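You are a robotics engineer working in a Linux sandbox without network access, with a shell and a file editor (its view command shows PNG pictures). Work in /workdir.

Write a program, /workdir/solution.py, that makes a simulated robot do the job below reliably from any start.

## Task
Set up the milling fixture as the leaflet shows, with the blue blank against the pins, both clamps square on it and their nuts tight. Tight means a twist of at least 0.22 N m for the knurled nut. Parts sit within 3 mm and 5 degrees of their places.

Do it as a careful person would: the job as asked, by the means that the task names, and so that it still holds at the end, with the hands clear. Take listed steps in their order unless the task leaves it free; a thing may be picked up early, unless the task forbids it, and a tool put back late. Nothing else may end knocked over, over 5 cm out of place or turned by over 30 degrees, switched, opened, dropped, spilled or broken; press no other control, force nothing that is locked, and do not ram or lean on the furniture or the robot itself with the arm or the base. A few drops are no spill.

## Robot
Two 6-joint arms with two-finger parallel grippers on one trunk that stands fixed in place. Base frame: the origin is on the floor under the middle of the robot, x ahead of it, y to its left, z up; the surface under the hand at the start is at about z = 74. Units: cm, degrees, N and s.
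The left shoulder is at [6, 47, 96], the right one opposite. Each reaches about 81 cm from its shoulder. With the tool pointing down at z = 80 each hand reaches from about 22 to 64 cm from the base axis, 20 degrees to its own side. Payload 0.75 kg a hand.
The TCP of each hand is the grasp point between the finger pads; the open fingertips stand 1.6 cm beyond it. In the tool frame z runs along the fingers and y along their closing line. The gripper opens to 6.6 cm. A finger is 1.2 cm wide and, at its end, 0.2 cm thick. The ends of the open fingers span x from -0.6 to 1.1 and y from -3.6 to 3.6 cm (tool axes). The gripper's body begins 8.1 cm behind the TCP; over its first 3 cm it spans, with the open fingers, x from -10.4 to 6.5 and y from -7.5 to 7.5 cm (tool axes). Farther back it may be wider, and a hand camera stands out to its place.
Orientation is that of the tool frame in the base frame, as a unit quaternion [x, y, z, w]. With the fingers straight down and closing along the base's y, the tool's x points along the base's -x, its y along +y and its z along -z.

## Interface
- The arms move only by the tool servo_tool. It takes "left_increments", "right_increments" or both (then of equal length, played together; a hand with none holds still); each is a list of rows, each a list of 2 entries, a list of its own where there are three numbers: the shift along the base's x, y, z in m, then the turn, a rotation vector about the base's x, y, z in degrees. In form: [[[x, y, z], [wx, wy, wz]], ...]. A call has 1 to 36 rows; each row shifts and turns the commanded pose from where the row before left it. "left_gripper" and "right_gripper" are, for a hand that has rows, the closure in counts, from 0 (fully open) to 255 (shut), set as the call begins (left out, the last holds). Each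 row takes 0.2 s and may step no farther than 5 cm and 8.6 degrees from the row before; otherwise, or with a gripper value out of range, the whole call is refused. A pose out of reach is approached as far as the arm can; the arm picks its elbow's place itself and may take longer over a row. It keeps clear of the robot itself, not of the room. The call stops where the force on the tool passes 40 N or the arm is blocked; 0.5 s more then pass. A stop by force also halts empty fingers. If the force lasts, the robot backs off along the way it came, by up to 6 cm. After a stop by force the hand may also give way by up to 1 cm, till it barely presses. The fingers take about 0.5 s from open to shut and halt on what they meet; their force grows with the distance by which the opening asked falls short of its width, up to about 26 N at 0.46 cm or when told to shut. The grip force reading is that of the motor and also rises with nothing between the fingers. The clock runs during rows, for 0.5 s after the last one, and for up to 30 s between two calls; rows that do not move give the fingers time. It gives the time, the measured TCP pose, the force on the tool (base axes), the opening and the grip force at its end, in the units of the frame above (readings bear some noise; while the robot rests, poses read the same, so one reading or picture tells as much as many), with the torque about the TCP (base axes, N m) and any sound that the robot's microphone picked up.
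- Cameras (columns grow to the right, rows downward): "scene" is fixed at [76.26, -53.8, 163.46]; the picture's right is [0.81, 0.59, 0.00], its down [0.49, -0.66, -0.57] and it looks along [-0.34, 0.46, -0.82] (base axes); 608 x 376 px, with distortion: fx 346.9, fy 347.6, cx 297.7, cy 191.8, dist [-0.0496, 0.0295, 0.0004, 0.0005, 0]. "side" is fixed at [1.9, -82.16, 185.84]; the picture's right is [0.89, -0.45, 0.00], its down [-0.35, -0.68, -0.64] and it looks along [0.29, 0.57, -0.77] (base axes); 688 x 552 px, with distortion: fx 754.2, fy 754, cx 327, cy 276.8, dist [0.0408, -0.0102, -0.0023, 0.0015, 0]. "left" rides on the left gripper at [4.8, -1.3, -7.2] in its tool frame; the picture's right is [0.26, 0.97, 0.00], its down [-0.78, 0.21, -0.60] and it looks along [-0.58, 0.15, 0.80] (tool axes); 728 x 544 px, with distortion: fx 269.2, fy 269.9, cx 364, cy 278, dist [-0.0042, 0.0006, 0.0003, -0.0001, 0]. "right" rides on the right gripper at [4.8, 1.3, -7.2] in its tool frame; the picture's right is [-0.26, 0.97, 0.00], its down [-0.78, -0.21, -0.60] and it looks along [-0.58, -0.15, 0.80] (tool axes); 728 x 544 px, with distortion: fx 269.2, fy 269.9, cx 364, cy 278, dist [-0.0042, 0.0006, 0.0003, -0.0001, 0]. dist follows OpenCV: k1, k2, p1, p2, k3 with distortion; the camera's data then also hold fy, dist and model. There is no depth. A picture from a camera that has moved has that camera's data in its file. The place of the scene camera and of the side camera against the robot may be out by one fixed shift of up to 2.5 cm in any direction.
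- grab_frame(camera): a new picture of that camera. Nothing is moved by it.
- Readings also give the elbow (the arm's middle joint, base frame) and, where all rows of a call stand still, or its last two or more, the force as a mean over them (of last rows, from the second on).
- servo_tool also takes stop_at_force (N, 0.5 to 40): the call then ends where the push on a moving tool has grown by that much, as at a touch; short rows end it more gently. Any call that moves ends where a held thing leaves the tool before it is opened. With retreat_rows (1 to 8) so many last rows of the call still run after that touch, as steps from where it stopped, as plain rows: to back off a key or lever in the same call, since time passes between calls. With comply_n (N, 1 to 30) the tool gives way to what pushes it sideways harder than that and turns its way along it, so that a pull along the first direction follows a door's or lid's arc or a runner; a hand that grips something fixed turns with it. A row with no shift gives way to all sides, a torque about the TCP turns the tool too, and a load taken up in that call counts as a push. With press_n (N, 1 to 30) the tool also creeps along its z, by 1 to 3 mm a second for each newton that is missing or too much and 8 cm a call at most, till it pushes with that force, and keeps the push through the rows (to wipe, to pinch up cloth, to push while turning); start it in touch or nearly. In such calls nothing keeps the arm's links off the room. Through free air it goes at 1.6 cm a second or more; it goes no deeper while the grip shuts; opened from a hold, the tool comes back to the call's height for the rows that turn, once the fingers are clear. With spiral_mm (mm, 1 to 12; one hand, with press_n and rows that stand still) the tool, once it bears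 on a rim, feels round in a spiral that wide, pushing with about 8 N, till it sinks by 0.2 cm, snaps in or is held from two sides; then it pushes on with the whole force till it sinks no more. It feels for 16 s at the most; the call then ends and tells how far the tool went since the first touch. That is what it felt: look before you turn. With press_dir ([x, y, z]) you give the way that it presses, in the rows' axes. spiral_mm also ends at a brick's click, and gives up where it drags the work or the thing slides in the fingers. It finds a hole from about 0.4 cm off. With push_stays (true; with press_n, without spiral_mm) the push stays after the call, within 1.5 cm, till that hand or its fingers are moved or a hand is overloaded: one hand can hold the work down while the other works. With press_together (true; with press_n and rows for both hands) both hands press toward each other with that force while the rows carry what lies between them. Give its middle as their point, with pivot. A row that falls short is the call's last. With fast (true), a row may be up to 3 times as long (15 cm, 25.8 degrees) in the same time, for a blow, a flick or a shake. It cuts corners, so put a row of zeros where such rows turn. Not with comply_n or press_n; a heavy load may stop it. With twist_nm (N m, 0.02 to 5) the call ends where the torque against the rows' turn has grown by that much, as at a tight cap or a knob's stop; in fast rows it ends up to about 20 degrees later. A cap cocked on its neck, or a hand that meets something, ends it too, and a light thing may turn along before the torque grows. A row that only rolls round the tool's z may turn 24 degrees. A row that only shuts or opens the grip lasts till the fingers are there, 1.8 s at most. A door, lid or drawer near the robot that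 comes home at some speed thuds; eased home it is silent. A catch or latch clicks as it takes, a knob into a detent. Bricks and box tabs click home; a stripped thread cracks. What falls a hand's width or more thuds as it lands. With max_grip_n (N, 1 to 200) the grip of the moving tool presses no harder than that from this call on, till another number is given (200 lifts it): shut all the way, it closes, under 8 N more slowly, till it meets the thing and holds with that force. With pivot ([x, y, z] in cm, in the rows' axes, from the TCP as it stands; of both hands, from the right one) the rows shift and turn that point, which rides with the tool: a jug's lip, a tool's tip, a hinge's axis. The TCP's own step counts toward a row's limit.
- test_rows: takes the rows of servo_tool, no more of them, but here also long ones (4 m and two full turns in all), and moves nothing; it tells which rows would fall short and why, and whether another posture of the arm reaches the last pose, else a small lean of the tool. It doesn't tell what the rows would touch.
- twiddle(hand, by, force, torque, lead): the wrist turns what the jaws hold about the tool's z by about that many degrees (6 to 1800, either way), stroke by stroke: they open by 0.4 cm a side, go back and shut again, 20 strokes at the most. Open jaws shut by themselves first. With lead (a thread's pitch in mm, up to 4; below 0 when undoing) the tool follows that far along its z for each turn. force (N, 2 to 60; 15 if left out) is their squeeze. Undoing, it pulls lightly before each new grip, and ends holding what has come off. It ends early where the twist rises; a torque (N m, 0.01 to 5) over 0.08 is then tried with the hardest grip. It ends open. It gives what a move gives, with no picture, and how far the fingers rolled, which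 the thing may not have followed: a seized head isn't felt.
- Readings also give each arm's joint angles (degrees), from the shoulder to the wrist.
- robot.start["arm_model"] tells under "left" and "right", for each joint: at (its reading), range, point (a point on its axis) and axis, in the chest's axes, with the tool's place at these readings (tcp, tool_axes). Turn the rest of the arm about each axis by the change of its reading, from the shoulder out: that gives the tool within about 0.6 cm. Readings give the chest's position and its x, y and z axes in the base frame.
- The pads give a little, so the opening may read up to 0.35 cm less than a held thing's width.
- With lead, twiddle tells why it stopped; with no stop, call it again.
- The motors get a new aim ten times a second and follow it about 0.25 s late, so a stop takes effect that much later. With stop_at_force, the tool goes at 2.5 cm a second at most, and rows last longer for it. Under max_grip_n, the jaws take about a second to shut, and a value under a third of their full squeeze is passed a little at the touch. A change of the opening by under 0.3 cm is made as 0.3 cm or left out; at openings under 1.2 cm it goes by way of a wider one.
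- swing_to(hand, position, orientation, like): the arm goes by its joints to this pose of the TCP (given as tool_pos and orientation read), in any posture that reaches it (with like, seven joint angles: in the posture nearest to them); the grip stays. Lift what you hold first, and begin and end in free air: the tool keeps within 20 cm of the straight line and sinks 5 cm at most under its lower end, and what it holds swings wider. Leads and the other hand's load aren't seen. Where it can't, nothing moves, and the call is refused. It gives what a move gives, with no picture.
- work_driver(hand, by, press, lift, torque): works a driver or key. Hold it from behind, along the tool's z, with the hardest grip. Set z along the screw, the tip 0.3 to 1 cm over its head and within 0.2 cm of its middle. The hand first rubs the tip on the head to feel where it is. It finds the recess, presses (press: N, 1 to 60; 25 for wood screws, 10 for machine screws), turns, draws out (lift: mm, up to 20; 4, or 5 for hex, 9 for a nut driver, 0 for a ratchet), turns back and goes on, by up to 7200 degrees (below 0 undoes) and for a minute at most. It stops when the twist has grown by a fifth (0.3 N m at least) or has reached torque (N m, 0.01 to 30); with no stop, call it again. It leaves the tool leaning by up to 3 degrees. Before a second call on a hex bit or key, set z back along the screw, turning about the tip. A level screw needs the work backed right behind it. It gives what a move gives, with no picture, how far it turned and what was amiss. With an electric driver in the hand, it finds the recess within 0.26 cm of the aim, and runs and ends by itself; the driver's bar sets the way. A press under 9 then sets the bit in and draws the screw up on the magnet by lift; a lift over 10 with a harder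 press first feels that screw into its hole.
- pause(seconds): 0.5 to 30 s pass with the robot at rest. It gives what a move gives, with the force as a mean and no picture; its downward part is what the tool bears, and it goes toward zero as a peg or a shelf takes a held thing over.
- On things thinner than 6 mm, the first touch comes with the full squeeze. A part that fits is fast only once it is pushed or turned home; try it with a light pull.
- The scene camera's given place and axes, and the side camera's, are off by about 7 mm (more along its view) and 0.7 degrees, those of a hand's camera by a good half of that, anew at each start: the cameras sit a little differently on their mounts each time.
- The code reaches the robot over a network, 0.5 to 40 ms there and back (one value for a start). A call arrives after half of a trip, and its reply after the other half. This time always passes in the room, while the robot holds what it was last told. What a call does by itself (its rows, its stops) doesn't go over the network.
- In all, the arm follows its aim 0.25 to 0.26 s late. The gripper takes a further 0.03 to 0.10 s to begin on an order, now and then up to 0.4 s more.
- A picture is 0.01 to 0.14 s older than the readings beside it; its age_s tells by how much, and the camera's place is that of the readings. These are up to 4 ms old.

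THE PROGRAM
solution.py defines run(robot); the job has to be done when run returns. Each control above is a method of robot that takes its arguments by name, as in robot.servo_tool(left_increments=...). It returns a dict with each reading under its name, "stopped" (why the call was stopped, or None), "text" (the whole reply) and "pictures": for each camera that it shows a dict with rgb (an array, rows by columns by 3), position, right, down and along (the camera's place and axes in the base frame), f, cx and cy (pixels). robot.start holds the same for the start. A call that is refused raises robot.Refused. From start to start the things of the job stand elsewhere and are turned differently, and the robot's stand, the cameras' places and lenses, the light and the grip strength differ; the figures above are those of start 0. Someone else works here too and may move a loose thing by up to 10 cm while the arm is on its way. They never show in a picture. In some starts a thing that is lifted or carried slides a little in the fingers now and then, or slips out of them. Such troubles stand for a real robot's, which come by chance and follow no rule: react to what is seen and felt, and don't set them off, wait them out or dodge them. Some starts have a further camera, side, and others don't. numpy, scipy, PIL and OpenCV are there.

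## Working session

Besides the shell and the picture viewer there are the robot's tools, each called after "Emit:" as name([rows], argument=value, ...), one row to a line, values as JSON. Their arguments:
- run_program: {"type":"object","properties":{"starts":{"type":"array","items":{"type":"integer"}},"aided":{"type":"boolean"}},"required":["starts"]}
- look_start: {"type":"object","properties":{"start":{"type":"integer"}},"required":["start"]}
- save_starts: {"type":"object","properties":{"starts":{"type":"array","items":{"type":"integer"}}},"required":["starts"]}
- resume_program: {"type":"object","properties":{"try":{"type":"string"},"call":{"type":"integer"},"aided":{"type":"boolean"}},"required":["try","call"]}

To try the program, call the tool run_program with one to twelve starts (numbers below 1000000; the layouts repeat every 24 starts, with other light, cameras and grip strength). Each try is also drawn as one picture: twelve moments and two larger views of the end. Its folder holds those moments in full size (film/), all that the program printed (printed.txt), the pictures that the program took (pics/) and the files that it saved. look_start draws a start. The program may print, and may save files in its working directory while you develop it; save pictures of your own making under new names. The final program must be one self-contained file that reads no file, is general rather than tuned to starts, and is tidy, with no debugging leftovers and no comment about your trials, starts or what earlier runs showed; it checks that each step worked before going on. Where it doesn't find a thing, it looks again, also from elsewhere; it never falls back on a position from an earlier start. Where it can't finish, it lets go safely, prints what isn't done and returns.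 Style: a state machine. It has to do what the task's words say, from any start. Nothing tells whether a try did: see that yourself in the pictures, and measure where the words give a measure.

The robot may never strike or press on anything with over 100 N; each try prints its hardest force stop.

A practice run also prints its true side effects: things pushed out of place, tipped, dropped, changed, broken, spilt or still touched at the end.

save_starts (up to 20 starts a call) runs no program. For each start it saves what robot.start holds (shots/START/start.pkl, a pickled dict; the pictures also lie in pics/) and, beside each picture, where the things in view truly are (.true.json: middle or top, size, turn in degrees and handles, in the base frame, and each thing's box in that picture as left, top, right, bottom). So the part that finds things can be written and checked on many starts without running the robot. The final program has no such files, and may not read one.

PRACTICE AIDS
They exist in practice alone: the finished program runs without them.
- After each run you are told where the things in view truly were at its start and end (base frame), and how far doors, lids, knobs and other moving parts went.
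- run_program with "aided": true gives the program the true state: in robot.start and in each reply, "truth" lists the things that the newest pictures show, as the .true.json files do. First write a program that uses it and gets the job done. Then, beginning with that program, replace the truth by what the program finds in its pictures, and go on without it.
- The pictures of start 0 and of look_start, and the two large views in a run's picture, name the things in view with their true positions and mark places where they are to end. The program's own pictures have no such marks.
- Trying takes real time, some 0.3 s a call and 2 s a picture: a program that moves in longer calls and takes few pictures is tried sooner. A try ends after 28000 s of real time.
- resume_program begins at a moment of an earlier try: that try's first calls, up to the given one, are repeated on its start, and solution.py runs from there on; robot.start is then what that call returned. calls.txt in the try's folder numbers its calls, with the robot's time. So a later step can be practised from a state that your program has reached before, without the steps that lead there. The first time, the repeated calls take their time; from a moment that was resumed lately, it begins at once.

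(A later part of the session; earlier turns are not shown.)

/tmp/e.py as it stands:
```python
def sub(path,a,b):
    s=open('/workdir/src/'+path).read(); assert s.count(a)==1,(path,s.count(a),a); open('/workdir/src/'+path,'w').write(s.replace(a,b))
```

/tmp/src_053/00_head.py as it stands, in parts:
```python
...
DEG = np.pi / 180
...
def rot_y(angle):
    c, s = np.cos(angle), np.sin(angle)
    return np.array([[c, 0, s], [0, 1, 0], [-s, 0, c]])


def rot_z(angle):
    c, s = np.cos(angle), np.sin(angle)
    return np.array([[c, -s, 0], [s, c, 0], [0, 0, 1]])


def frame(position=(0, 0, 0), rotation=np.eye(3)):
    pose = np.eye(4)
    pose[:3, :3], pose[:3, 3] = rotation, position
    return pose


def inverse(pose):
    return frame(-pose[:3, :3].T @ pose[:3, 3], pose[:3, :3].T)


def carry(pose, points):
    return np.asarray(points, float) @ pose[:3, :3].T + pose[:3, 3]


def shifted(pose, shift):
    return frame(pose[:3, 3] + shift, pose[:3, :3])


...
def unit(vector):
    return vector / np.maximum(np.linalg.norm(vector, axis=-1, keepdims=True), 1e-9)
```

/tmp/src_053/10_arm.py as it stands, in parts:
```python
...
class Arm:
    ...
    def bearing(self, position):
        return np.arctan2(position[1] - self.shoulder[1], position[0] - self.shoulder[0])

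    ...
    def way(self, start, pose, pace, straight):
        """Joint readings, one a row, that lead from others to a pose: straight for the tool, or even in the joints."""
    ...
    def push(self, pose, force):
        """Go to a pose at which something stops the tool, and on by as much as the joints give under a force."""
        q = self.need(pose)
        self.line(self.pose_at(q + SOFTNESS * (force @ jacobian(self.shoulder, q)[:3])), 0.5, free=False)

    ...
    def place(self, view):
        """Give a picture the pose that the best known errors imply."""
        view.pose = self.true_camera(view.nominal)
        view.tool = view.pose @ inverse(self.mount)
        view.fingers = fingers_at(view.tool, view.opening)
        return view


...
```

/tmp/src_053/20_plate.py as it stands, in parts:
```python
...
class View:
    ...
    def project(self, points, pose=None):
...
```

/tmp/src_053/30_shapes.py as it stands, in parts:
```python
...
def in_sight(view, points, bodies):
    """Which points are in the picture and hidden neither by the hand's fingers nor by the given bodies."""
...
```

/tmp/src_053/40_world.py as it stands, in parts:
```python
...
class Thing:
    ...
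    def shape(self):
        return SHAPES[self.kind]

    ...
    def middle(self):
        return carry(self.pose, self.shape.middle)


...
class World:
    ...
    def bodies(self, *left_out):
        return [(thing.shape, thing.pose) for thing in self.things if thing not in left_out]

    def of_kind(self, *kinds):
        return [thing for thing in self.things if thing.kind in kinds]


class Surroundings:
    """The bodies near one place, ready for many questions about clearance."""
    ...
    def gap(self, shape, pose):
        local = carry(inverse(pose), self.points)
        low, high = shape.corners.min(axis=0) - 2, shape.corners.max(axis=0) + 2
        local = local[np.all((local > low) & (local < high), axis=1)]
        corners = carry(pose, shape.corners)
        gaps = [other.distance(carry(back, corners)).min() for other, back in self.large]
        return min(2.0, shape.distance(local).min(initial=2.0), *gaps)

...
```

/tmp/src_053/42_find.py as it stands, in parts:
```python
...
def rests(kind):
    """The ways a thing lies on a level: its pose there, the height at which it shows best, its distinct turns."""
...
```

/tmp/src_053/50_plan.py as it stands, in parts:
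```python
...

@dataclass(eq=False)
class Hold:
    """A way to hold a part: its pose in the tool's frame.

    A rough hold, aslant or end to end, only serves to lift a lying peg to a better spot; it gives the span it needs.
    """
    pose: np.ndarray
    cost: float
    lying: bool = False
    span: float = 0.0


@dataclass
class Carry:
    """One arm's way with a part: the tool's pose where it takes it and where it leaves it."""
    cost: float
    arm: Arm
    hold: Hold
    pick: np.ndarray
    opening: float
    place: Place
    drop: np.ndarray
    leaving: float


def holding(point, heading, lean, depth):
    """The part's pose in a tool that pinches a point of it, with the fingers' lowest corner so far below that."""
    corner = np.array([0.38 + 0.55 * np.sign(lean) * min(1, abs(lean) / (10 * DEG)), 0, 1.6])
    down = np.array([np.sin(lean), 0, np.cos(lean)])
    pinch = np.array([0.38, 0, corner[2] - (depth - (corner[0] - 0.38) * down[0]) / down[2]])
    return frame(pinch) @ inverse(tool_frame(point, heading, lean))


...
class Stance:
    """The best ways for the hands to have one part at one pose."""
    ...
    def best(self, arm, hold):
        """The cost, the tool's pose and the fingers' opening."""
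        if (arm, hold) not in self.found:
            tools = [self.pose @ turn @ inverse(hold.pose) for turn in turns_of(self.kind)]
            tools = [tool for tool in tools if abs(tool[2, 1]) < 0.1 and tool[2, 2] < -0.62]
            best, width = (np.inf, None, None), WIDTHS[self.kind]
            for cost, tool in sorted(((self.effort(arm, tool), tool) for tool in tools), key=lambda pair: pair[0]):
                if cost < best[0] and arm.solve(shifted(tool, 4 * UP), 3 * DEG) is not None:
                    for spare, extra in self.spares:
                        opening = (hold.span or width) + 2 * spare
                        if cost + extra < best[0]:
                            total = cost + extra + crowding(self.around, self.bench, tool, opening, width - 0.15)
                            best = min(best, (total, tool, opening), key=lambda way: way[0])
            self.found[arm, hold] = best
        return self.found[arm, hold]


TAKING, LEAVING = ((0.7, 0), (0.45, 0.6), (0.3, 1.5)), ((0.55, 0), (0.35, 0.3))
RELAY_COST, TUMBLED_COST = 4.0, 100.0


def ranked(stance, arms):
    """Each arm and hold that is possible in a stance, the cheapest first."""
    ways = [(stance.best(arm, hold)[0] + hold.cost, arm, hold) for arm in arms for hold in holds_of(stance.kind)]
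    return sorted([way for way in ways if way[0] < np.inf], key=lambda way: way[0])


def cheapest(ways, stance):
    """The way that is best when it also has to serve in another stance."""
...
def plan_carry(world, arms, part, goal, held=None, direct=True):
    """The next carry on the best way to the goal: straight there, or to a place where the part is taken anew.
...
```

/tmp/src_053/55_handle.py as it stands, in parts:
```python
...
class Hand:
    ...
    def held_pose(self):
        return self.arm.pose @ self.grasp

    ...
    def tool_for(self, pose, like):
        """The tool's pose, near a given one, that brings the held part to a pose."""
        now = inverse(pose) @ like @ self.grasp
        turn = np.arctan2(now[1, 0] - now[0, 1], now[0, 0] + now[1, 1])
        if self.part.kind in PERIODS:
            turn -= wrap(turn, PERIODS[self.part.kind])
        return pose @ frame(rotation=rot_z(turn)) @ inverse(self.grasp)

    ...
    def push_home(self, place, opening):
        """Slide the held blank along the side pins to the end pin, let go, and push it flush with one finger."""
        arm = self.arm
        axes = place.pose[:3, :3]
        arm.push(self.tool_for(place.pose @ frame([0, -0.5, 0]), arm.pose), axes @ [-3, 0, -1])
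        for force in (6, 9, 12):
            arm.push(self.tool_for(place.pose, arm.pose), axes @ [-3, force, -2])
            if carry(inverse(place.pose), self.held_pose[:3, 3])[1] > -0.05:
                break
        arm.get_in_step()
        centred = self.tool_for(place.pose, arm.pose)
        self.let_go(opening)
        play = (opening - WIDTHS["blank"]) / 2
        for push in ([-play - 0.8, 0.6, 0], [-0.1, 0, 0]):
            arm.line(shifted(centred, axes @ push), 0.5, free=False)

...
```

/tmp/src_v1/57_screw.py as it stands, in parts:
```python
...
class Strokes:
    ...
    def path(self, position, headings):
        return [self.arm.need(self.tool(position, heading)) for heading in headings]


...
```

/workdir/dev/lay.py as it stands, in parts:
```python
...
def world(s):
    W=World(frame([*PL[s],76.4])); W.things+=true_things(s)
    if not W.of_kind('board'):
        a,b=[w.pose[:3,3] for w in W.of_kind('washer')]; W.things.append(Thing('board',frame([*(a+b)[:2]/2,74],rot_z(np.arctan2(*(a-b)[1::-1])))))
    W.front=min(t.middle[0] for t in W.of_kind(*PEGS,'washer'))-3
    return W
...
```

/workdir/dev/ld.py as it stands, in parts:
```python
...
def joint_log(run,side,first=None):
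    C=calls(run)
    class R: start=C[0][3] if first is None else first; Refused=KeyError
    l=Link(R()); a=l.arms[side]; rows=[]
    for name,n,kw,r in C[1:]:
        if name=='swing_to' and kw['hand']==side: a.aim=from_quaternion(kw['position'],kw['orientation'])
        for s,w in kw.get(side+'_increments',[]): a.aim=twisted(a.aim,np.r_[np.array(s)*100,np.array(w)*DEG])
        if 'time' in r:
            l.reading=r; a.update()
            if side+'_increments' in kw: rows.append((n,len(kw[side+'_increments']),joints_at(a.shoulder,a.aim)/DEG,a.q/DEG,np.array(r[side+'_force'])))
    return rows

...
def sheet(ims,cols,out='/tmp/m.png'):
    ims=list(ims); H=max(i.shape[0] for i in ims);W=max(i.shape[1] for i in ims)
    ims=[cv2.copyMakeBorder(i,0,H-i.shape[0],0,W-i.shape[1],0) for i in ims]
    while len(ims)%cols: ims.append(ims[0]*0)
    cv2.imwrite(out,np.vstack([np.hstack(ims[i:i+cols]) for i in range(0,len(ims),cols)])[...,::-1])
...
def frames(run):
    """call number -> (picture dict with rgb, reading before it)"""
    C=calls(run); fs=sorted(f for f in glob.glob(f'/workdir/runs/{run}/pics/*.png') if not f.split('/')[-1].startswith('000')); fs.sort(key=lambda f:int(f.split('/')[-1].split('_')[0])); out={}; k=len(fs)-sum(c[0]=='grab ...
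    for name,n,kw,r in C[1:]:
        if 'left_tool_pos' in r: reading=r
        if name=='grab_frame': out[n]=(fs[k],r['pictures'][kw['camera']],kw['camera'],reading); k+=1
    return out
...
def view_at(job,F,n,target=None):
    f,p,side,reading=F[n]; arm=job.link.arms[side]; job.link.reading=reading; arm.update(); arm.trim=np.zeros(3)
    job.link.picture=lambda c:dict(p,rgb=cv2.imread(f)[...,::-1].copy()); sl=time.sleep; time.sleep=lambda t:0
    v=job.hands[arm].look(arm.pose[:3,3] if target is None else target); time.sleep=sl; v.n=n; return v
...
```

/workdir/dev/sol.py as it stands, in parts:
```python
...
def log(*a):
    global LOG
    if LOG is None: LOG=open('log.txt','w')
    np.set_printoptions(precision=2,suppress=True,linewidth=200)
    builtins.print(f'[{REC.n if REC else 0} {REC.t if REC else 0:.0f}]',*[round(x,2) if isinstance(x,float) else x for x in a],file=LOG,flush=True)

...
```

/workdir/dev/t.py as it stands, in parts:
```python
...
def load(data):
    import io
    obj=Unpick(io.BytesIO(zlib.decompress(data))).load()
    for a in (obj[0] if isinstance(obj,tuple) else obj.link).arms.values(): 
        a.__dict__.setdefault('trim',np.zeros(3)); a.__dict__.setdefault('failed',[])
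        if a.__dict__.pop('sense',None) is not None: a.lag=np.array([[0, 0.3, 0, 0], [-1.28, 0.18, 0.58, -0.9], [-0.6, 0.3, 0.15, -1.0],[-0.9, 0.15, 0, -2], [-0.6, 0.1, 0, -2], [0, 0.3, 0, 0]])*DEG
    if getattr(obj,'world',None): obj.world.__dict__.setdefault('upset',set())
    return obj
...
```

View /tmp/m.png

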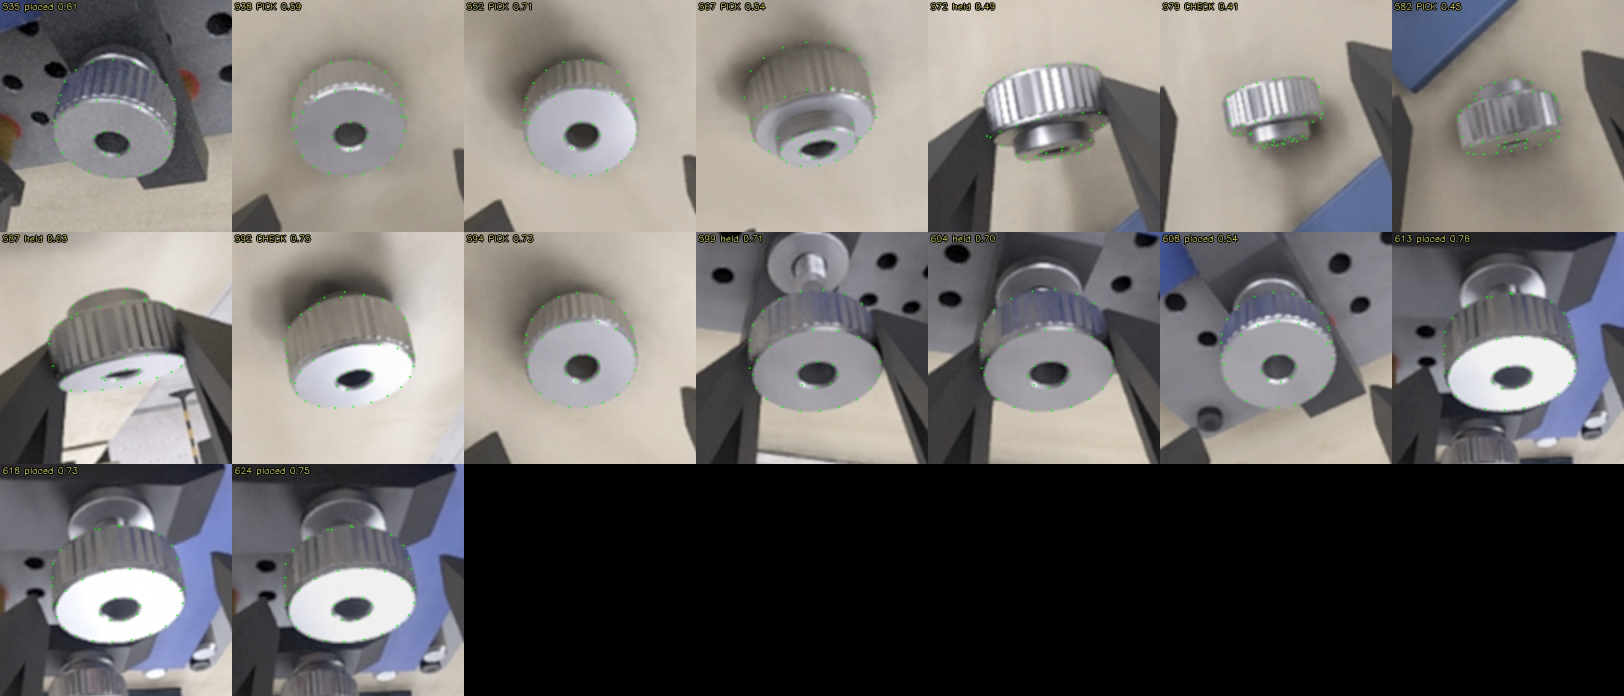

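```bash
cd /workdir; cat > dev/t67.py <<'E'
import re,glob,sys
for f in sorted(glob.glob('/workdir/runs/0*/log.txt')):
    run=f.split('/')[-2]
    if run[:3] not in sys.argv[1:]: continue
    t=open(f).read()
    p=re.findall(r'pushed (\[.*?\]) .*?F (\[.*?\])',t); s=re.findall(r'PLACED\d blank \S+ (\[.*?\]) (\S+)',t); d=re.findall(r'===== 8 blank .*?\] (\w+) .*drop \[.*?\] (h\S+ l\S+)',t)[-1:]
    n=lambda x:[float(v) for v in x[1:-1].split()]
    print(run[4:],*d[0] if d else '',' '.join(f'y{n(a)[1]:+.1f}/F{n(b)[1]:+.0f}' for a,b in p[1:]),'|',' '.join(f'({n(a)[0]:+.1f},{n(a)[1]:+.1f},{b})' for a,b in s))
E
python3 dev/t67.py 046 047 048 053; ls runs/053_start110 | grep -v "dbg_\|state_"
```

```text
start80 left h-90 l0 y+0.7/F-9 | (-0.6,+0.9,-0.1) (+0.2,-0.2,0.2)
start81 right h90 l0 y+1.5/F-6 | (-0.8,+0.8,-0.3) (+0.1,+0.1,-0.2)
start82 right h91 l35 y+0.9/F-6 | (-0.7,-0.3,-0.3) (-0.1,-0.4,-0.2)
start83 left h-90 l25 y-0.4/F-7 y-1.2/F-2 y+0.9/F-12 | (-1.1,-1.9,-0.1) (-0.9,-1.4,-0.1) (-0.9,+1.0,0.0) (-0.0,+0.3,0.0)
start84 left h-90 l0 y+0.9/F-6 | (-0.7,+0.7,-0.3) (+0.0,+0.6,0.0)
start85 left h-90 l0 y+0.3/F-10 | (-1.0,+0.4,-0.0) (-0.3,+0.2,0.1)
start86 right h90 l18 y+2.1/F-7 | (-1.0,-0.9,-0.0) (-0.3,-1.2,0.1)
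start87 right h90 l25 y+1.4/F-6 | (-0.8,+0.3,-0.3) (+0.0,+0.3,-0.2)
start88 left h-90 l0 y+0.4/F-11 | (-0.8,+1.2,0.2) (-0.2,+0.3,0.3)
start89 left h-91 l10 y-0.3/F-14 | (-0.9,+0.7,-0.2) (-0.2,+0.2,0.0)
start90 right h90 l10 y+1.1/F-8 | (-1.1,-0.1,-0.0) (-0.2,-0.1,-0.1)
start91 left h-91 l25 y+1.8/F-11 | (-0.7,+0.7,0.3) (-0.2,-0.5,0.2)
start100 left h-89 l25 y+0.8/F-8 | (-0.9,+0.9,-0.0) (-0.2,+0.3,0.2)
start101 left h-89 l0 y+1.1/F-8 | (-0.5,+0.8,0.2) (+0.1,+0.3,0.3)
start102 right h90 l10 y+1.5/F-5 | (-0.8,-0.5,-0.3) (-0.2,-0.3,-0.2)
start103 left h-90 l25 y+0.3/F-9 | (-0.6,+1.7,-0.0) (-0.9,+1.0,-0.1) (-0.0,+0.3,-0.1)
start92 right h90 l18 y+2.8/F-4 | (-1.1,-0.3,-0.1) (-0.3,-0.1,0.0)
start93 left h-89 l0 y+1.5/F-9 | (-0.6,+0.3,-0.1) (+0.0,+0.0,-0.0)
start94 right h90 l18 y+0.5/F-10 | (-1.0,-0.3,-0.3) (-0.3,-0.9,0.0)
start95 left h-90 l25 y+0.9/F-4 | (-1.0,-0.2,-0.0) (-0.4,+0.2,0.1)
start96 right h90 l25 y+1.4/F-7 | (-0.9,+0.6,-0.3) (-0.2,+0.5,-0.2)
start97 right h89 l35 y+3.4/F-7 | (-1.1,-1.5,-0.1) (-1.0,-1.0,-0.0) (-0.2,-1.7,0.0)
start98 left h-90 l0 y+1.1/F-11 | (-0.7,+0.8,-0.3) (+0.9,+1.4,-1.0)
start99 left h90 l10 y+0.7/F+5 y-0.5/F-5 y+2.2/F-4 | (-1.2,-19.7,1.7) (+2.0,+8.6,-12.5) (-0.7,+0.8,0.1) (+0.1,+0.3,0.1)
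start112 left h-90 l0 y+1.2/F-12 | (-1.0,+0.8,-0.0) (-0.1,-0.1,0.1)
start113  | 
start116 right h90 l18 y+1.5/F-6 | (-1.2,-0.6,-0.1)
start117 left h-89 l0 y+0.9/F-7 | (-1.0,+0.4,0.1) (-0.3,+0.1,0.2)
start118 right h90 l18 y+1.6/F-10 | (-0.8,-0.2,-0.1) (-0.2,-0.4,0.0)
start119 left h-90 l25 y+1.0/F-7 | (-1.0,+0.9,0.0) (-0.3,+0.4,0.2)
start121 right h89 l35 y+1.7/F-9 | (-0.7,-1.0,-0.3) (-0.1,-0.6,-0.1)
start123 left h-90 l0 y+1.8/F-8 | (-0.7,+0.8,0.1) (-0.1,+0.2,0.1)
start124 left h-89 l25 y+1.1/F-8 | (-0.7,+0.5,0.0) (-0.2,+0.5,0.3)
start126 right h90 l10 y+1.3/F-7 | (-0.7,+0.5,-0.1) (-0.1,+0.3,-0.2)
start130 right h90 l35 y+0.9/F-7 | (-0.8,-0.8,-0.4) (+0.1,-1.1,-0.0)
start140 right h90 l18 y+1.9/F-7 | (-0.9,-0.4,-0.2) (-0.2,+0.2,-0.0)
start104 left h-90 l0 y+1.7/F-6 | (-0.4,+1.0,-0.0) (+0.2,+0.8,0.1)
start105 right h90 l0 y+2.0/F-8 | (-0.9,+0.2,-0.3) (-0.0,-0.1,-0.1)
start106 right h91 l35 y+1.4/F-4 | (-0.8,-0.2,-0.4) (-0.1,-0.4,-0.2)
start107 right h90 l25 y+2.5/F-10 | (-0.8,-0.4,-0.3) (+0.1,-0.5,-0.3)
start108 left h-90 l0 y+1.4/F-11 | (-1.0,+1.1,-0.1) (-0.4,+0.5,0.2)
start109 left h-90 l0 y+1.4/F-10 | (-1.1,+0.3,-0.0) (-0.4,-0.2,0.1)
start110 right h90 l18 y+1.8/F-7 | (-0.7,-1.2,0.2) (+0.1,-1.5,0.1)
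start111 right h90 l25 y+0.6/F-5 | (-0.8,+0.2,-0.3) (+0.0,+0.1,-0.2)
start114 right h90 l10 y+1.4/F-5 | (-1.1,-0.7,-0.0) (+0.1,+0.4,-0.6)
start115 left h-90 l25 y+0.4/F-8 | (-0.6,+0.2,0.2) (+0.1,-0.1,0.0)
start120 right h90 l25 y+1.2/F-6 | (-0.8,-1.0,-0.2) (-0.1,-1.2,-0.2)
start122 left h-90 l0 y+0.8/F-9 | (-0.8,+0.7,-0.3) (+0.5,+1.0,-0.7)
calls.pkl
calls.txt
film
film.png
log.txt
pics
printed.txt
solution.py
```

```bash
cd /workdir; python3 - <<'E'
exec(open('/tmp/e.py').read())
sub('55_handle.py','''        for force in (6, 9, 12):
            arm.push(self.tool_for(place.pose, arm.pose), axes @ [-3, force, -2])
            if carry(inverse(place.pose), self.held_pose[:3, 3])[1] > -0.05:
                break''','''        for force in (6, 10, 13):
            arm.push(self.tool_for(place.pose, arm.pose), axes @ [-3, force, -2])
            if force > 6 and carry(inverse(place.pose), self.held_pose[:3, 3])[1] > 0:
                break''')
sub('50_plan.py','tool[2, 2] < -0.62]','tool[2, 2] < -0.56]')
s=open('src/50_plan.py').read()
s+='''

@dataclass(eq=False)
class Sweep(Place):
    """Where a clamp, held heel down, comes down behind a peg, and the level stroke that rakes the peg in."""
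    peg: Thing = None
    stroke: np.ndarray = None


def plan_sweep(world, arms, peg, clamp):
    """A sweep that brings a lying peg to where it can be picked up; or None."""
    around, best = Surroundings(world.bodies(peg, clamp), peg.middle), (np.inf, None)
    for arm, swerve, slant in itertools.product(arms, range(-60, 61, 20), (0, 5, 10)):
        foot = frame(np.r_[peg.middle[:2], world.bench], rot_z(arm.bearing(peg.middle) + swerve * DEG))
        behind = carry(inverse(foot) @ peg.pose, peg.shape.corners)[:, 0].max() + 0.6
        start = foot @ frame([behind, 0, 0.35], rot_y((90 - slant) * DEG) @ np.diag([1, -1, -1])) @ frame(-HEEL_EDGE)
        ways = [way for way in ranked(Stance(world, clamp, start, LEAVING), [arm]) if way[2].lying is False]
        for length in range(1, 13):
            stroke = -length * foot[:3, 0]
            cost = cheapest(ways, Stance(world, clamp, shifted(start, stroke), LEAVING))[0] if ways else np.inf
            pushed = shifted(peg.pose, stroke * (1 - 0.6 / length))
            if cost == np.inf or min(around.gap(clamp.shape, shifted(start, stroke)),
                                     around.gap(peg.shape, pushed)) < 0.5:
                break
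            if length % 3 == 1 and length > 1 and cost < best[0]:
                across = frame(carry(foot, [1 - length, 0, 0]), foot[:3, :3] @ rot_z(np.pi / 2)) @ rests(peg.kind)[-1][0]
                for pose in (pushed, across):
                    picks = ranked(Stance(world, peg, pose, TAKING), [arm])
                    cost += picks[0][0] if picks else 30
                best = min(best, (cost, Sweep(start, peg=peg, stroke=stroke)), key=lambda way: way[0])
    return best[1]
'''
s=s.replace("RELAY_COST, TUMBLED_COST = 4.0, 100.0\n","RELAY_COST, TUMBLED_COST = 4.0, 100.0\nHEEL_EDGE = np.array([5.2, 0, 1.2])\n")
open('src/50_plan.py','w').write(s)
E
bash dev/build.sh dev/rec.py dev/t.py dev/hook.py; cat > dev/t68.py <<'E'
# MC: rake planning
import sys,re,glob; sys.path.insert(0,'/workdir/dev')
from ld import *
D=sum([pickle.load(open(f'/tmp/mc{k}.pkl','rb')) for k in (0,1)],[]); k=int(sys.argv[1])
def desc(T): return f"h{np.arctan2(-T[0,1],T[1,1])/DEG:.0f} l{np.arctan2(-T[2,0],-T[2,2])/DEG:.0f}"
for run,i,pose,c in [d for d in D if d[3]==np.inf][k::2]:
    job=S.load(open(sorted(glob.glob(f'/workdir/runs/{run}/state_*.pkz'))[0],'rb').read()); W=job.world; peg=W.things[i]; peg.pose=pose
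    for t,(kind,pl) in zip([t for t in W.things if t.kind=='button' and t is not peg],job.steps): t.pose=pl.pose
    arm=min(job.arms,key=lambda a:np.linalg.norm(a.shoulder-peg.middle)); dist=np.linalg.norm((arm.shoulder-peg.middle)[:2]); t0=time.time(); out=[]
    for r in range(7):
        if ranked(Stance(W,peg,peg.pose,TAKING),job.arms): out.append('PICKABLE'); break
        clamp=min(W.of_kind('clamp'),key=lambda c:np.linalg.norm(c.middle-[30,0,75]))
        sw=plan_sweep(W,job.arms,peg,clamp)
        if not sw: out.append('no sweep'); break
        p=plan_carry(W,job.arms,clamp,sw)
        if not p: out.append('no carry'); break
        out.append(f'{p.arm.side[0]} {p.cost:.0f} {desc(p.pick)}>{desc(p.drop)}'+(f' SWEEP {np.linalg.norm(sw.stroke):.0f}' if p.place is sw else f' {p.place.pose[:2,3].round()}'))
        if p.place is sw: peg.pose=shifted(peg.pose,sw.stroke-0.6*unit(sw.stroke))
        else: clamp.pose=p.place.pose
    print(run,f'{dist:.0f}',f'{time.time()-t0:.0f}s',' | '.join(out),flush=True)
E
(timeout 560 python3 dev/t68.py 0 > /tmp/a0.txt 2>&1 & timeout 560 python3 dev/t68.py 1 > /tmp/a1.txt 2>&1; wait); cat /tmp/a0.txt /tmp/a1.txt | sort | cut -c1-250
```

```text
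046_start80 43 0s PICKABLE
046_start81 66 9s r 6 h12 l10>h22 l10 [33.  4.] | l 2 h-158 l35>h110 l-55 SWEEP 10 | PICKABLE
046_start81 67 6s r 7 h12 l0>h90 l0 [ 32. -10.] | l 3 h90 l-35>h7 l55 SWEEP 7 | PICKABLE
046_start81 71 4s r 5 h12 l-40>h60 l55 SWEEP 7 | PICKABLE
046_start81 71 6s r 9 h12 l0>h-90 l0 [ 32. -12.] | r 5 h-90 l-45>h59 l55 SWEEP 7 | PICKABLE
046_start81 74 0s no sweep
046_start81 74 0s no sweep
046_start81 75 0s no sweep
046_start82 64 1s no sweep
046_start82 69 3s r 13 h-3 l0>h-90 l0 [39. -5.] | l 5 h90 l-45>h-60 l55 SWEEP 4 | PICKABLE
046_start82 72 2s r 13 h-3 l0>h-90 l0 [39. -5.] | l 5 h90 l-45>h-29 l50 SWEEP 4 | PICKABLE
046_start82 72 2s r 14 h-3 l0>h-90 l0 [39. -5.] | l 5 h90 l-45>h-48 l55 SWEEP 7 | PICKABLE
046_start82 72 5s r 12 h-3 l0>h-22 l0 [38. -6.] | l 4 h-22 l45>h132 l-50 SWEEP 7 | PICKABLE
046_start82 72 6s r 12 h-3 l0>h-22 l0 [38. -6.] | l 4 h-22 l45>h176 l-50 SWEEP 10 | PICKABLE
046_start82 73 0s no sweep
046_start82 74 0s no sweep
046_start82 74 0s no sweep
046_start82 76 0s no sweep
046_start82 77 0s no sweep
046_start84 72 0s no sweep
046_start86 71 5s r 7 h-56 l0>h68 l0 [34. -5.] | l 3 h-112 l40>h144 l-55 SWEEP 10 | PICKABLE
046_start86 74 0s no sweep
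046_start86 75 0s no sweep
046_start86 75 0s no sweep
046_start87 62 1s no sweep
046_start87 71 7s r 13 h-90 l-18>h90 l-18 [32. -2.] | l 4 h90 l-45>h-38 l45 SWEEP 4 | PICKABLE
046_start87 72 0s no sweep
046_start87 73 0s no sweep
046_start88 61 1s no sweep
046_start88 65 8s r 7 h155 l0>h-22 l0 [43. -8.] | l 2 h-22 l40>h100 l-50 SWEEP 7 | no sweep
046_start88 69 12s r 9 h-25 l25>h90 l25 [32. 13.] | l 4 h90 l-40>h-79 l55 SWEEP 7 | PICKABLE
046_start88 72 3s r 10 h-25 l25>h90 l25 [32. 13.] | l 5 h90 l-45>h-58 l55 SWEEP 10 | PICKABLE
046_start88 72 7s r 8 h155 l0>h-22 l0 [43. -8.] | l 4 h-22 l40>h121 l-50 SWEEP 10 | PICKABLE
046_start88 73 0s no sweep
046_start88 73 0s no sweep
046_start88 73 5s r 11 h-25 l25>h90 l25 [32. 13.] | l 6 h90 l-45>h-40 l55 SWEEP 4 | l 3 h-90 l40>h120 l-50 SWEEP 4 | PICKABLE
046_start89 68 7s r 7 h-3 l0>h-0 l0 [33. -1.] | l 3 h-0 l40>h105 l-55 SWEEP 10 | PICKABLE
046_start89 68 8s r 7 h-3 l0>h-0 l0 [33. -1.] | l 3 h-0 l40>h107 l-55 SWEEP 10 | PICKABLE
046_start89 68 9s r 7 h-3 l0>h-0 l0 [33. -1.] | l 3 h-0 l40>h107 l-55 SWEEP 10 | PICKABLE
046_start89 69 1s no sweep
046_start89 69 5s r 6 h-3 l0>h-0 l0 [33. -1.] | l 2 h-0 l40>h124 l-50 SWEEP 4 | no sweep
046_start89 69 9s r 6 h-3 l0>h-0 l0 [33. -1.] | l 2 h-0 l35>h130 l-55 SWEEP 10 | PICKABLE
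046_start89 70 0s PICKABLE
046_start89 70 6s r 7 h-3 l0>h-0 l0 [33. -1.] | l 3 h-0 l45>h125 l-50 SWEEP 7 | no sweep
046_start89 70 9s r 6 h-3 l0>h-0 l0 [33. -1.] | l 2 h-0 l35>h129 l-55 SWEEP 10 | PICKABLE
046_start89 71 4s r 8 h-3 l18>h45 l18 [36.  6.] | l 4 h-135 l-40>h-57 l55 SWEEP 4 | no sweep
046_start89 72 3s r 11 h-3 l18>h45 l18 [36.  6.] | l 7 h-135 l-45>h-53 l55 SWEEP 7 | PICKABLE
046_start89 73 0s no sweep
046_start89 73 0s no sweep
046_start89 74 0s no sweep
047_start103 35 1s no sweep
047_start96 58 1s no sweep
047_start97 59 0s PICKABLE
047_start98 32 1s no sweep
047_start98 57 1s no sweep
```

```bash
cd /workdir; cp src/50_plan.py /tmp/50_plan_rake.py; cp /tmp/src_053/50_plan.py src/50_plan.py; diff -r src /tmp/src_053; ls runs/053_start104/pics | head -30; ls *.png dev/*.png /tmp/leaf* 2>/dev/null | head
```

```text
diff -r src/55_handle.py /tmp/src_053/55_handle.py
175c175
<         for force in (6, 10, 13):
---
>         for force in (6, 9, 12):
177c177
<             if force > 6 and carry(inverse(place.pose), self.held_pose[:3, 3])[1] > 0:
---
>             if carry(inverse(place.pose), self.held_pose[:3, 3])[1] > -0.05:
000_left.json
000_left.png
000_right.json
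000_right.png
000_scene.json
000_scene.png
000_side.json
000_side.png
007_left.json
007_left.png
009_left.json
009_left.png
012_left.json
012_left.png
015_left.json
015_left.png
017_left.json
017_left.png
020_left.json
020_left.png
022_left.json
022_left.png
025_left.json
025_left.png
027_left.json
027_left.png
029_left.json
029_left.png
032_left.json
032_left.png
dev/l00.png
dev/l03.png
dev/l20.png
dev/l23.png
dev/m.png
dev/m2.png
```

```bash
cd /workdir; cat > dev/t69.py <<'E'
import sys,re,glob; sys.path.insert(0,'/workdir/dev')
from ld import *
best=[]
for run in ['053_start106','053_start107','053_start115','053_start110']:
    job=S.load(open(sorted(glob.glob(f'/workdir/runs/{run}/state_*.pkz'))[0],'rb').read()); L=job.world.of_kind('leaflet')[0]
    for f in sorted(glob.glob(f'/workdir/runs/{run}/pics/*.json')):
        j=json.load(open(f)); 
        if 'left' not in f and 'right' not in f: continue
        p=np.array(j['position']); d=L.middle-p; r=np.linalg.norm(d)
        best.append((r/max(0.05,unit(d)@j['along'])**1.5,f))
best.sort(); print(best[:4])
ims=[cv2.imread(f.replace('.json','.png')) for _,f in best[:2]]
cv2.imwrite('/tmp/m.png',cv2.resize(np.hstack(ims),None,fx=1.35,fy=1.35,interpolation=cv2.INTER_CUBIC))
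E
python3 - <<'E'
import json; exec(open('/workdir/dev/t69.py').read())
E
```

```text
[(np.float64(34.80733397093348), '/workdir/runs/053_start106/pics/197_left.json'), (np.float64(38.15472479956006), '/workdir/runs/053_start110/pics/175_left.json'), (np.float64(38.47631630781419), '/workdir/runs/053_start107/pics/202_left.json'), (np.float64(39.26343717845905), '/workdir/runs/053_start107/pics/254_left.json')]
```

View /tmp/m.png

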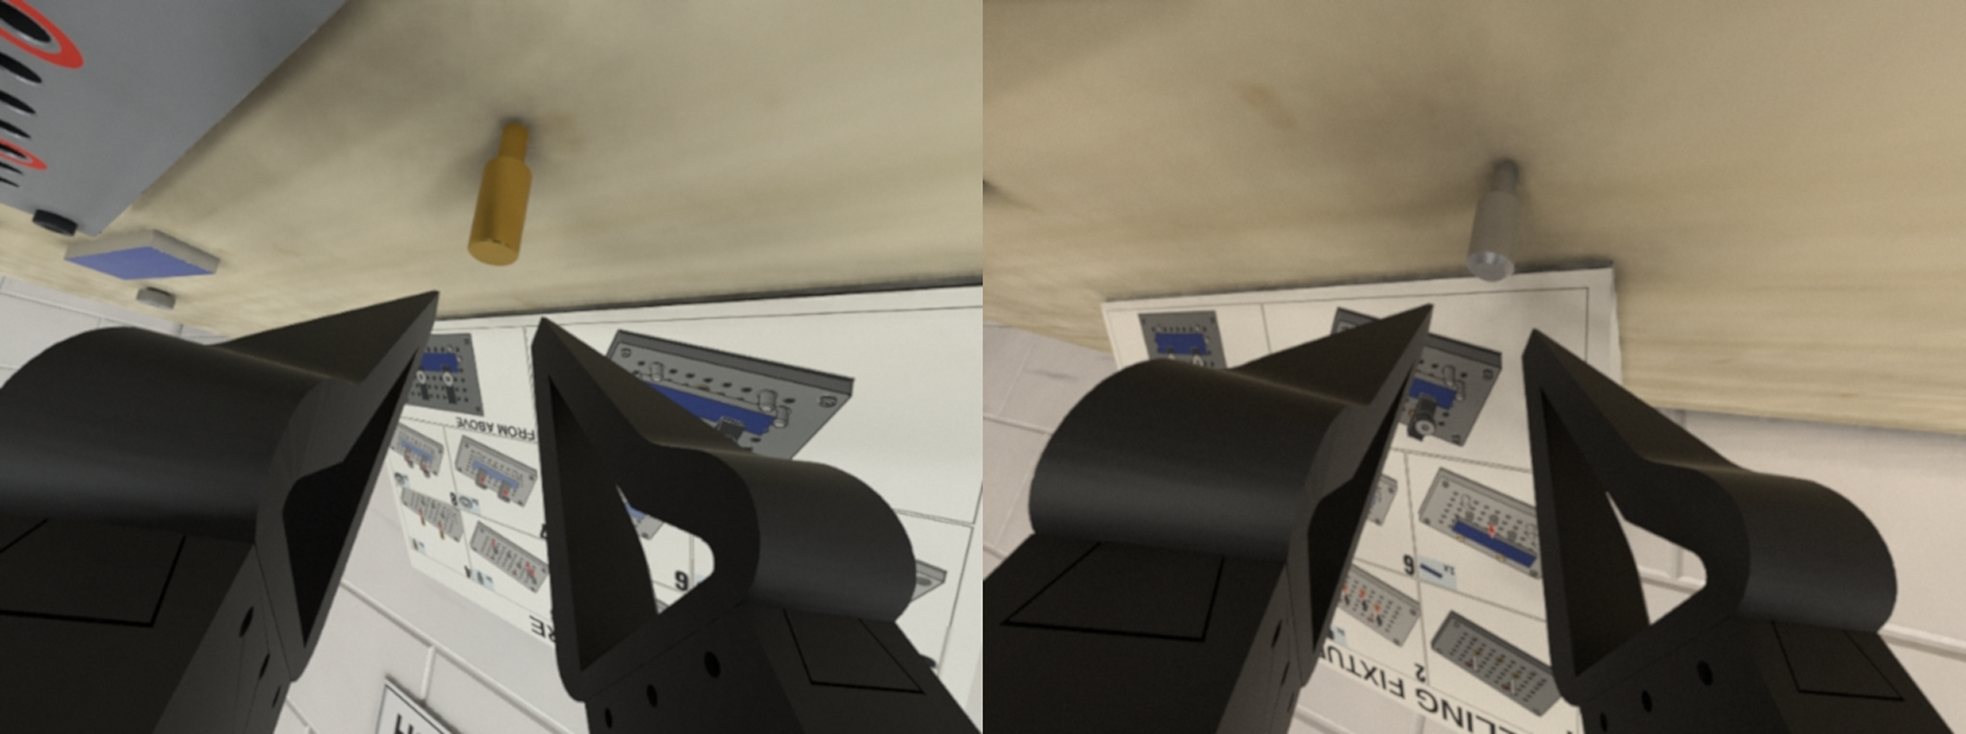

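```bash
cd /workdir; sed -n '/^def leaflet_shape/,/^def /p' src/30_shapes.py; sed -n 1,60p dev/ld.py | cut -c1-200
```

```text
def leaflet_shape():
    """A sheet that leans back from its foot on the y axis, with the base under it."""
    sheet = np.array([[0, -21, 0.3], [0, 21, 0.3], [14.1, 21, 26.7], [14.1, -21, 26.7]])
    shape = Shape(0.8).solid(np.vstack([sheet, rectangle((0, 19.5), (-21, 21), 0)])).loop(sheet)
    shape.skin = np.vstack([between(a, b, 2) for a, b in zip(between(*sheet[:2], 2), between(*sheet[:1:-1], 2))])
    return shape


def palm_shape():
import sys,pickle,glob,json; sys.path.insert(0,'/workdir/dev')
import sol as S
from sol import *
np.set_printoptions(precision=2,suppress=True,linewidth=200)
def calls(run):
    f=open(f'/workdir/runs/{run}/calls.pkl','rb'); out=[]
    try:
        while True: out.append(pickle.load(f))
    except EOFError: return out
def getview(path):
    v=View.__new__(View); v.__dict__.update(pickle.load(open(path+'.pkl','rb'))); v.field=None
    if 'fingers' not in v.__dict__: v.fingers=fingers_at(v.tool,v.opening)
    return v
def joint_log(run,side,first=None):
    C=calls(run)
    class R: start=C[0][3] if first is None else first; Refused=KeyError
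    l=Link(R()); a=l.arms[side]; rows=[]
    for name,n,kw,r in C[1:]:
        if name=='swing_to' and kw['hand']==side: a.aim=from_quaternion(kw['position'],kw['orientation'])
        for s,w in kw.get(side+'_increments',[]): a.aim=twisted(a.aim,np.r_[np.array(s)*100,np.array(w)*DEG])
        if 'time' in r:
            l.reading=r; a.update()
            if side+'_increments' in kw: rows.append((n,len(kw[side+'_increments']),joints_at(a.shoulder,a.aim)/DEG,a.q/DEG,np.array(r[side+'_force'])))
    return rows

def draw(view,shape,pose,bodies=(),half=60,scale=3.4,centre=None,col=(0,255,0)):
    c=view.project(carry(pose,shape.middle)) if centre is None else np.array(centre,float)
    M=np.array([[scale,0,(half-c[0])*scale],[0,scale,(half-c[1])*scale]]); n=int(2*half*scale)
    im=cv2.warpAffine(view.rgb,M,(n,n),flags=cv2.INTER_CUBIC)
    t=Trace(view,shape,pose,bodies)
    for p in t.pixels@M[:,:2].T+M[:,2]: cv2.circle(im,(int(p[0]*16),int(p[1]*16)),18,col,-1,cv2.LINE_AA,4)
    return im
def sheet(ims,cols,out='/tmp/m.png'):
    ims=list(ims); H=max(i.shape[0] for i in ims);W=max(i.shape[1] for i in ims)
    ims=[cv2.copyMakeBorder(i,0,H-i.shape[0],0,W-i.shape[1],0) for i in ims]
    while len(ims)%cols: ims.append(ims[0]*0)
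    cv2.imwrite(out,np.vstack([np.hstack(ims[i:i+cols]) for i in range(0,len(ims),cols)])[...,::-1])
def label(im,t):
    cv2.putText(im,t,(4,16),0,.5,(0,0,0),3); cv2.putText(im,t,(4,16),0,.5,(255,255,0),1); return im
def picture(run,n,side): 
    return cv2.imread(f'/workdir/runs/{run}/pics/{n:03d}_{side}.png')[...,::-1].copy()
def surveyed(run):
    link,survey,views=S.load(open(sorted(glob.glob(f'/workdir/runs/{run}/state_*.pkz'))[0],'rb').read())
    for side in ('left','right'):
        fs=sorted(glob.glob(f'/workdir/runs/{run}/pics/*_{side}.png'))[1:]
        for v,f in zip([v for v in views if v.arm.side==side],fs): v.rgb=cv2.imread(f)[...,::-1].copy(); v.field=None
    return link,survey,views

def frames(run):
    """call number -> (picture dict with rgb, reading before it)"""
    C=calls(run); fs=sorted(f for f in glob.glob(f'/workdir/runs/{run}/pics/*.png') if not f.split('/')[-1].startswith('000')); fs.sort(key=lambda f:int(f.split('/')[-1].split('_')[0])); out={}; k=len
    for name,n,kw,r in C[1:]:
        if 'left_tool_pos' in r: reading=r
        if name=='grab_frame': out[n]=(fs[k],r['pictures'][kw['camera']],kw['camera'],reading); k+=1
    return out
def state_before(run,n):
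    f=[f for f in sorted(glob.glob(f'/workdir/runs/{run}/state_*.pkz')) if int(f.split('state_')[1][:4])<=n][-1]
    return S.load(open(f,'rb').read())
def view_at(job,F,n,target=None):
    f,p,side,reading=F[n]; arm=job.link.arms[side]; job.link.reading=reading; arm.update(); arm.trim=np.zeros(3)
```

```bash
cd /workdir; cat > dev/t69.py <<'E'
import sys,re,glob; sys.path.insert(0,'/workdir/dev')
from ld import *
best=[]
u,v=np.meshgrid(np.linspace(0,1,900),np.linspace(0,1,640)); P=np.stack([14.1*(1-v),21-42*u,0.3+26.4*(1-v)],-1)
for run in ['053_start106','053_start107','053_start115','053_start110']:
    job=S.load(open(sorted(glob.glob(f'/workdir/runs/{run}/state_*.pkz'))[0],'rb').read()); L=job.world.of_kind('leaflet')[0]; F=frames(run)
    for n in F:
        w=view_at(job,F,n); pts=carry(L.pose,P[::64,::90].reshape(-1,3)); seen=in_sight(w,pts,[]).mean()
        best.append((-seen**2/np.linalg.norm(w.eye-L.middle),run,n,w,L.pose))
best.sort(key=lambda b:b[0]); print([b[:3] for b in best[:4]])
ims=[]
for _,run,n,w,pose in best[:2]:
    px=np.float32(w.project(carry(pose,P))); ims.append(cv2.remap(w.rgb,px[...,0],px[...,1],cv2.INTER_CUBIC))
sheet(ims,2)
E
python3 dev/t69.py
```

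```text
[(np.float64(-0.019001983950823267), '053_start115', 10), (np.float64(-0.017098885961228473), '053_start115', 26), (np.float64(-0.017016249787055706), '053_start110', 46), (np.float64(-0.016706077048818945), '053_start107', 46)]
```

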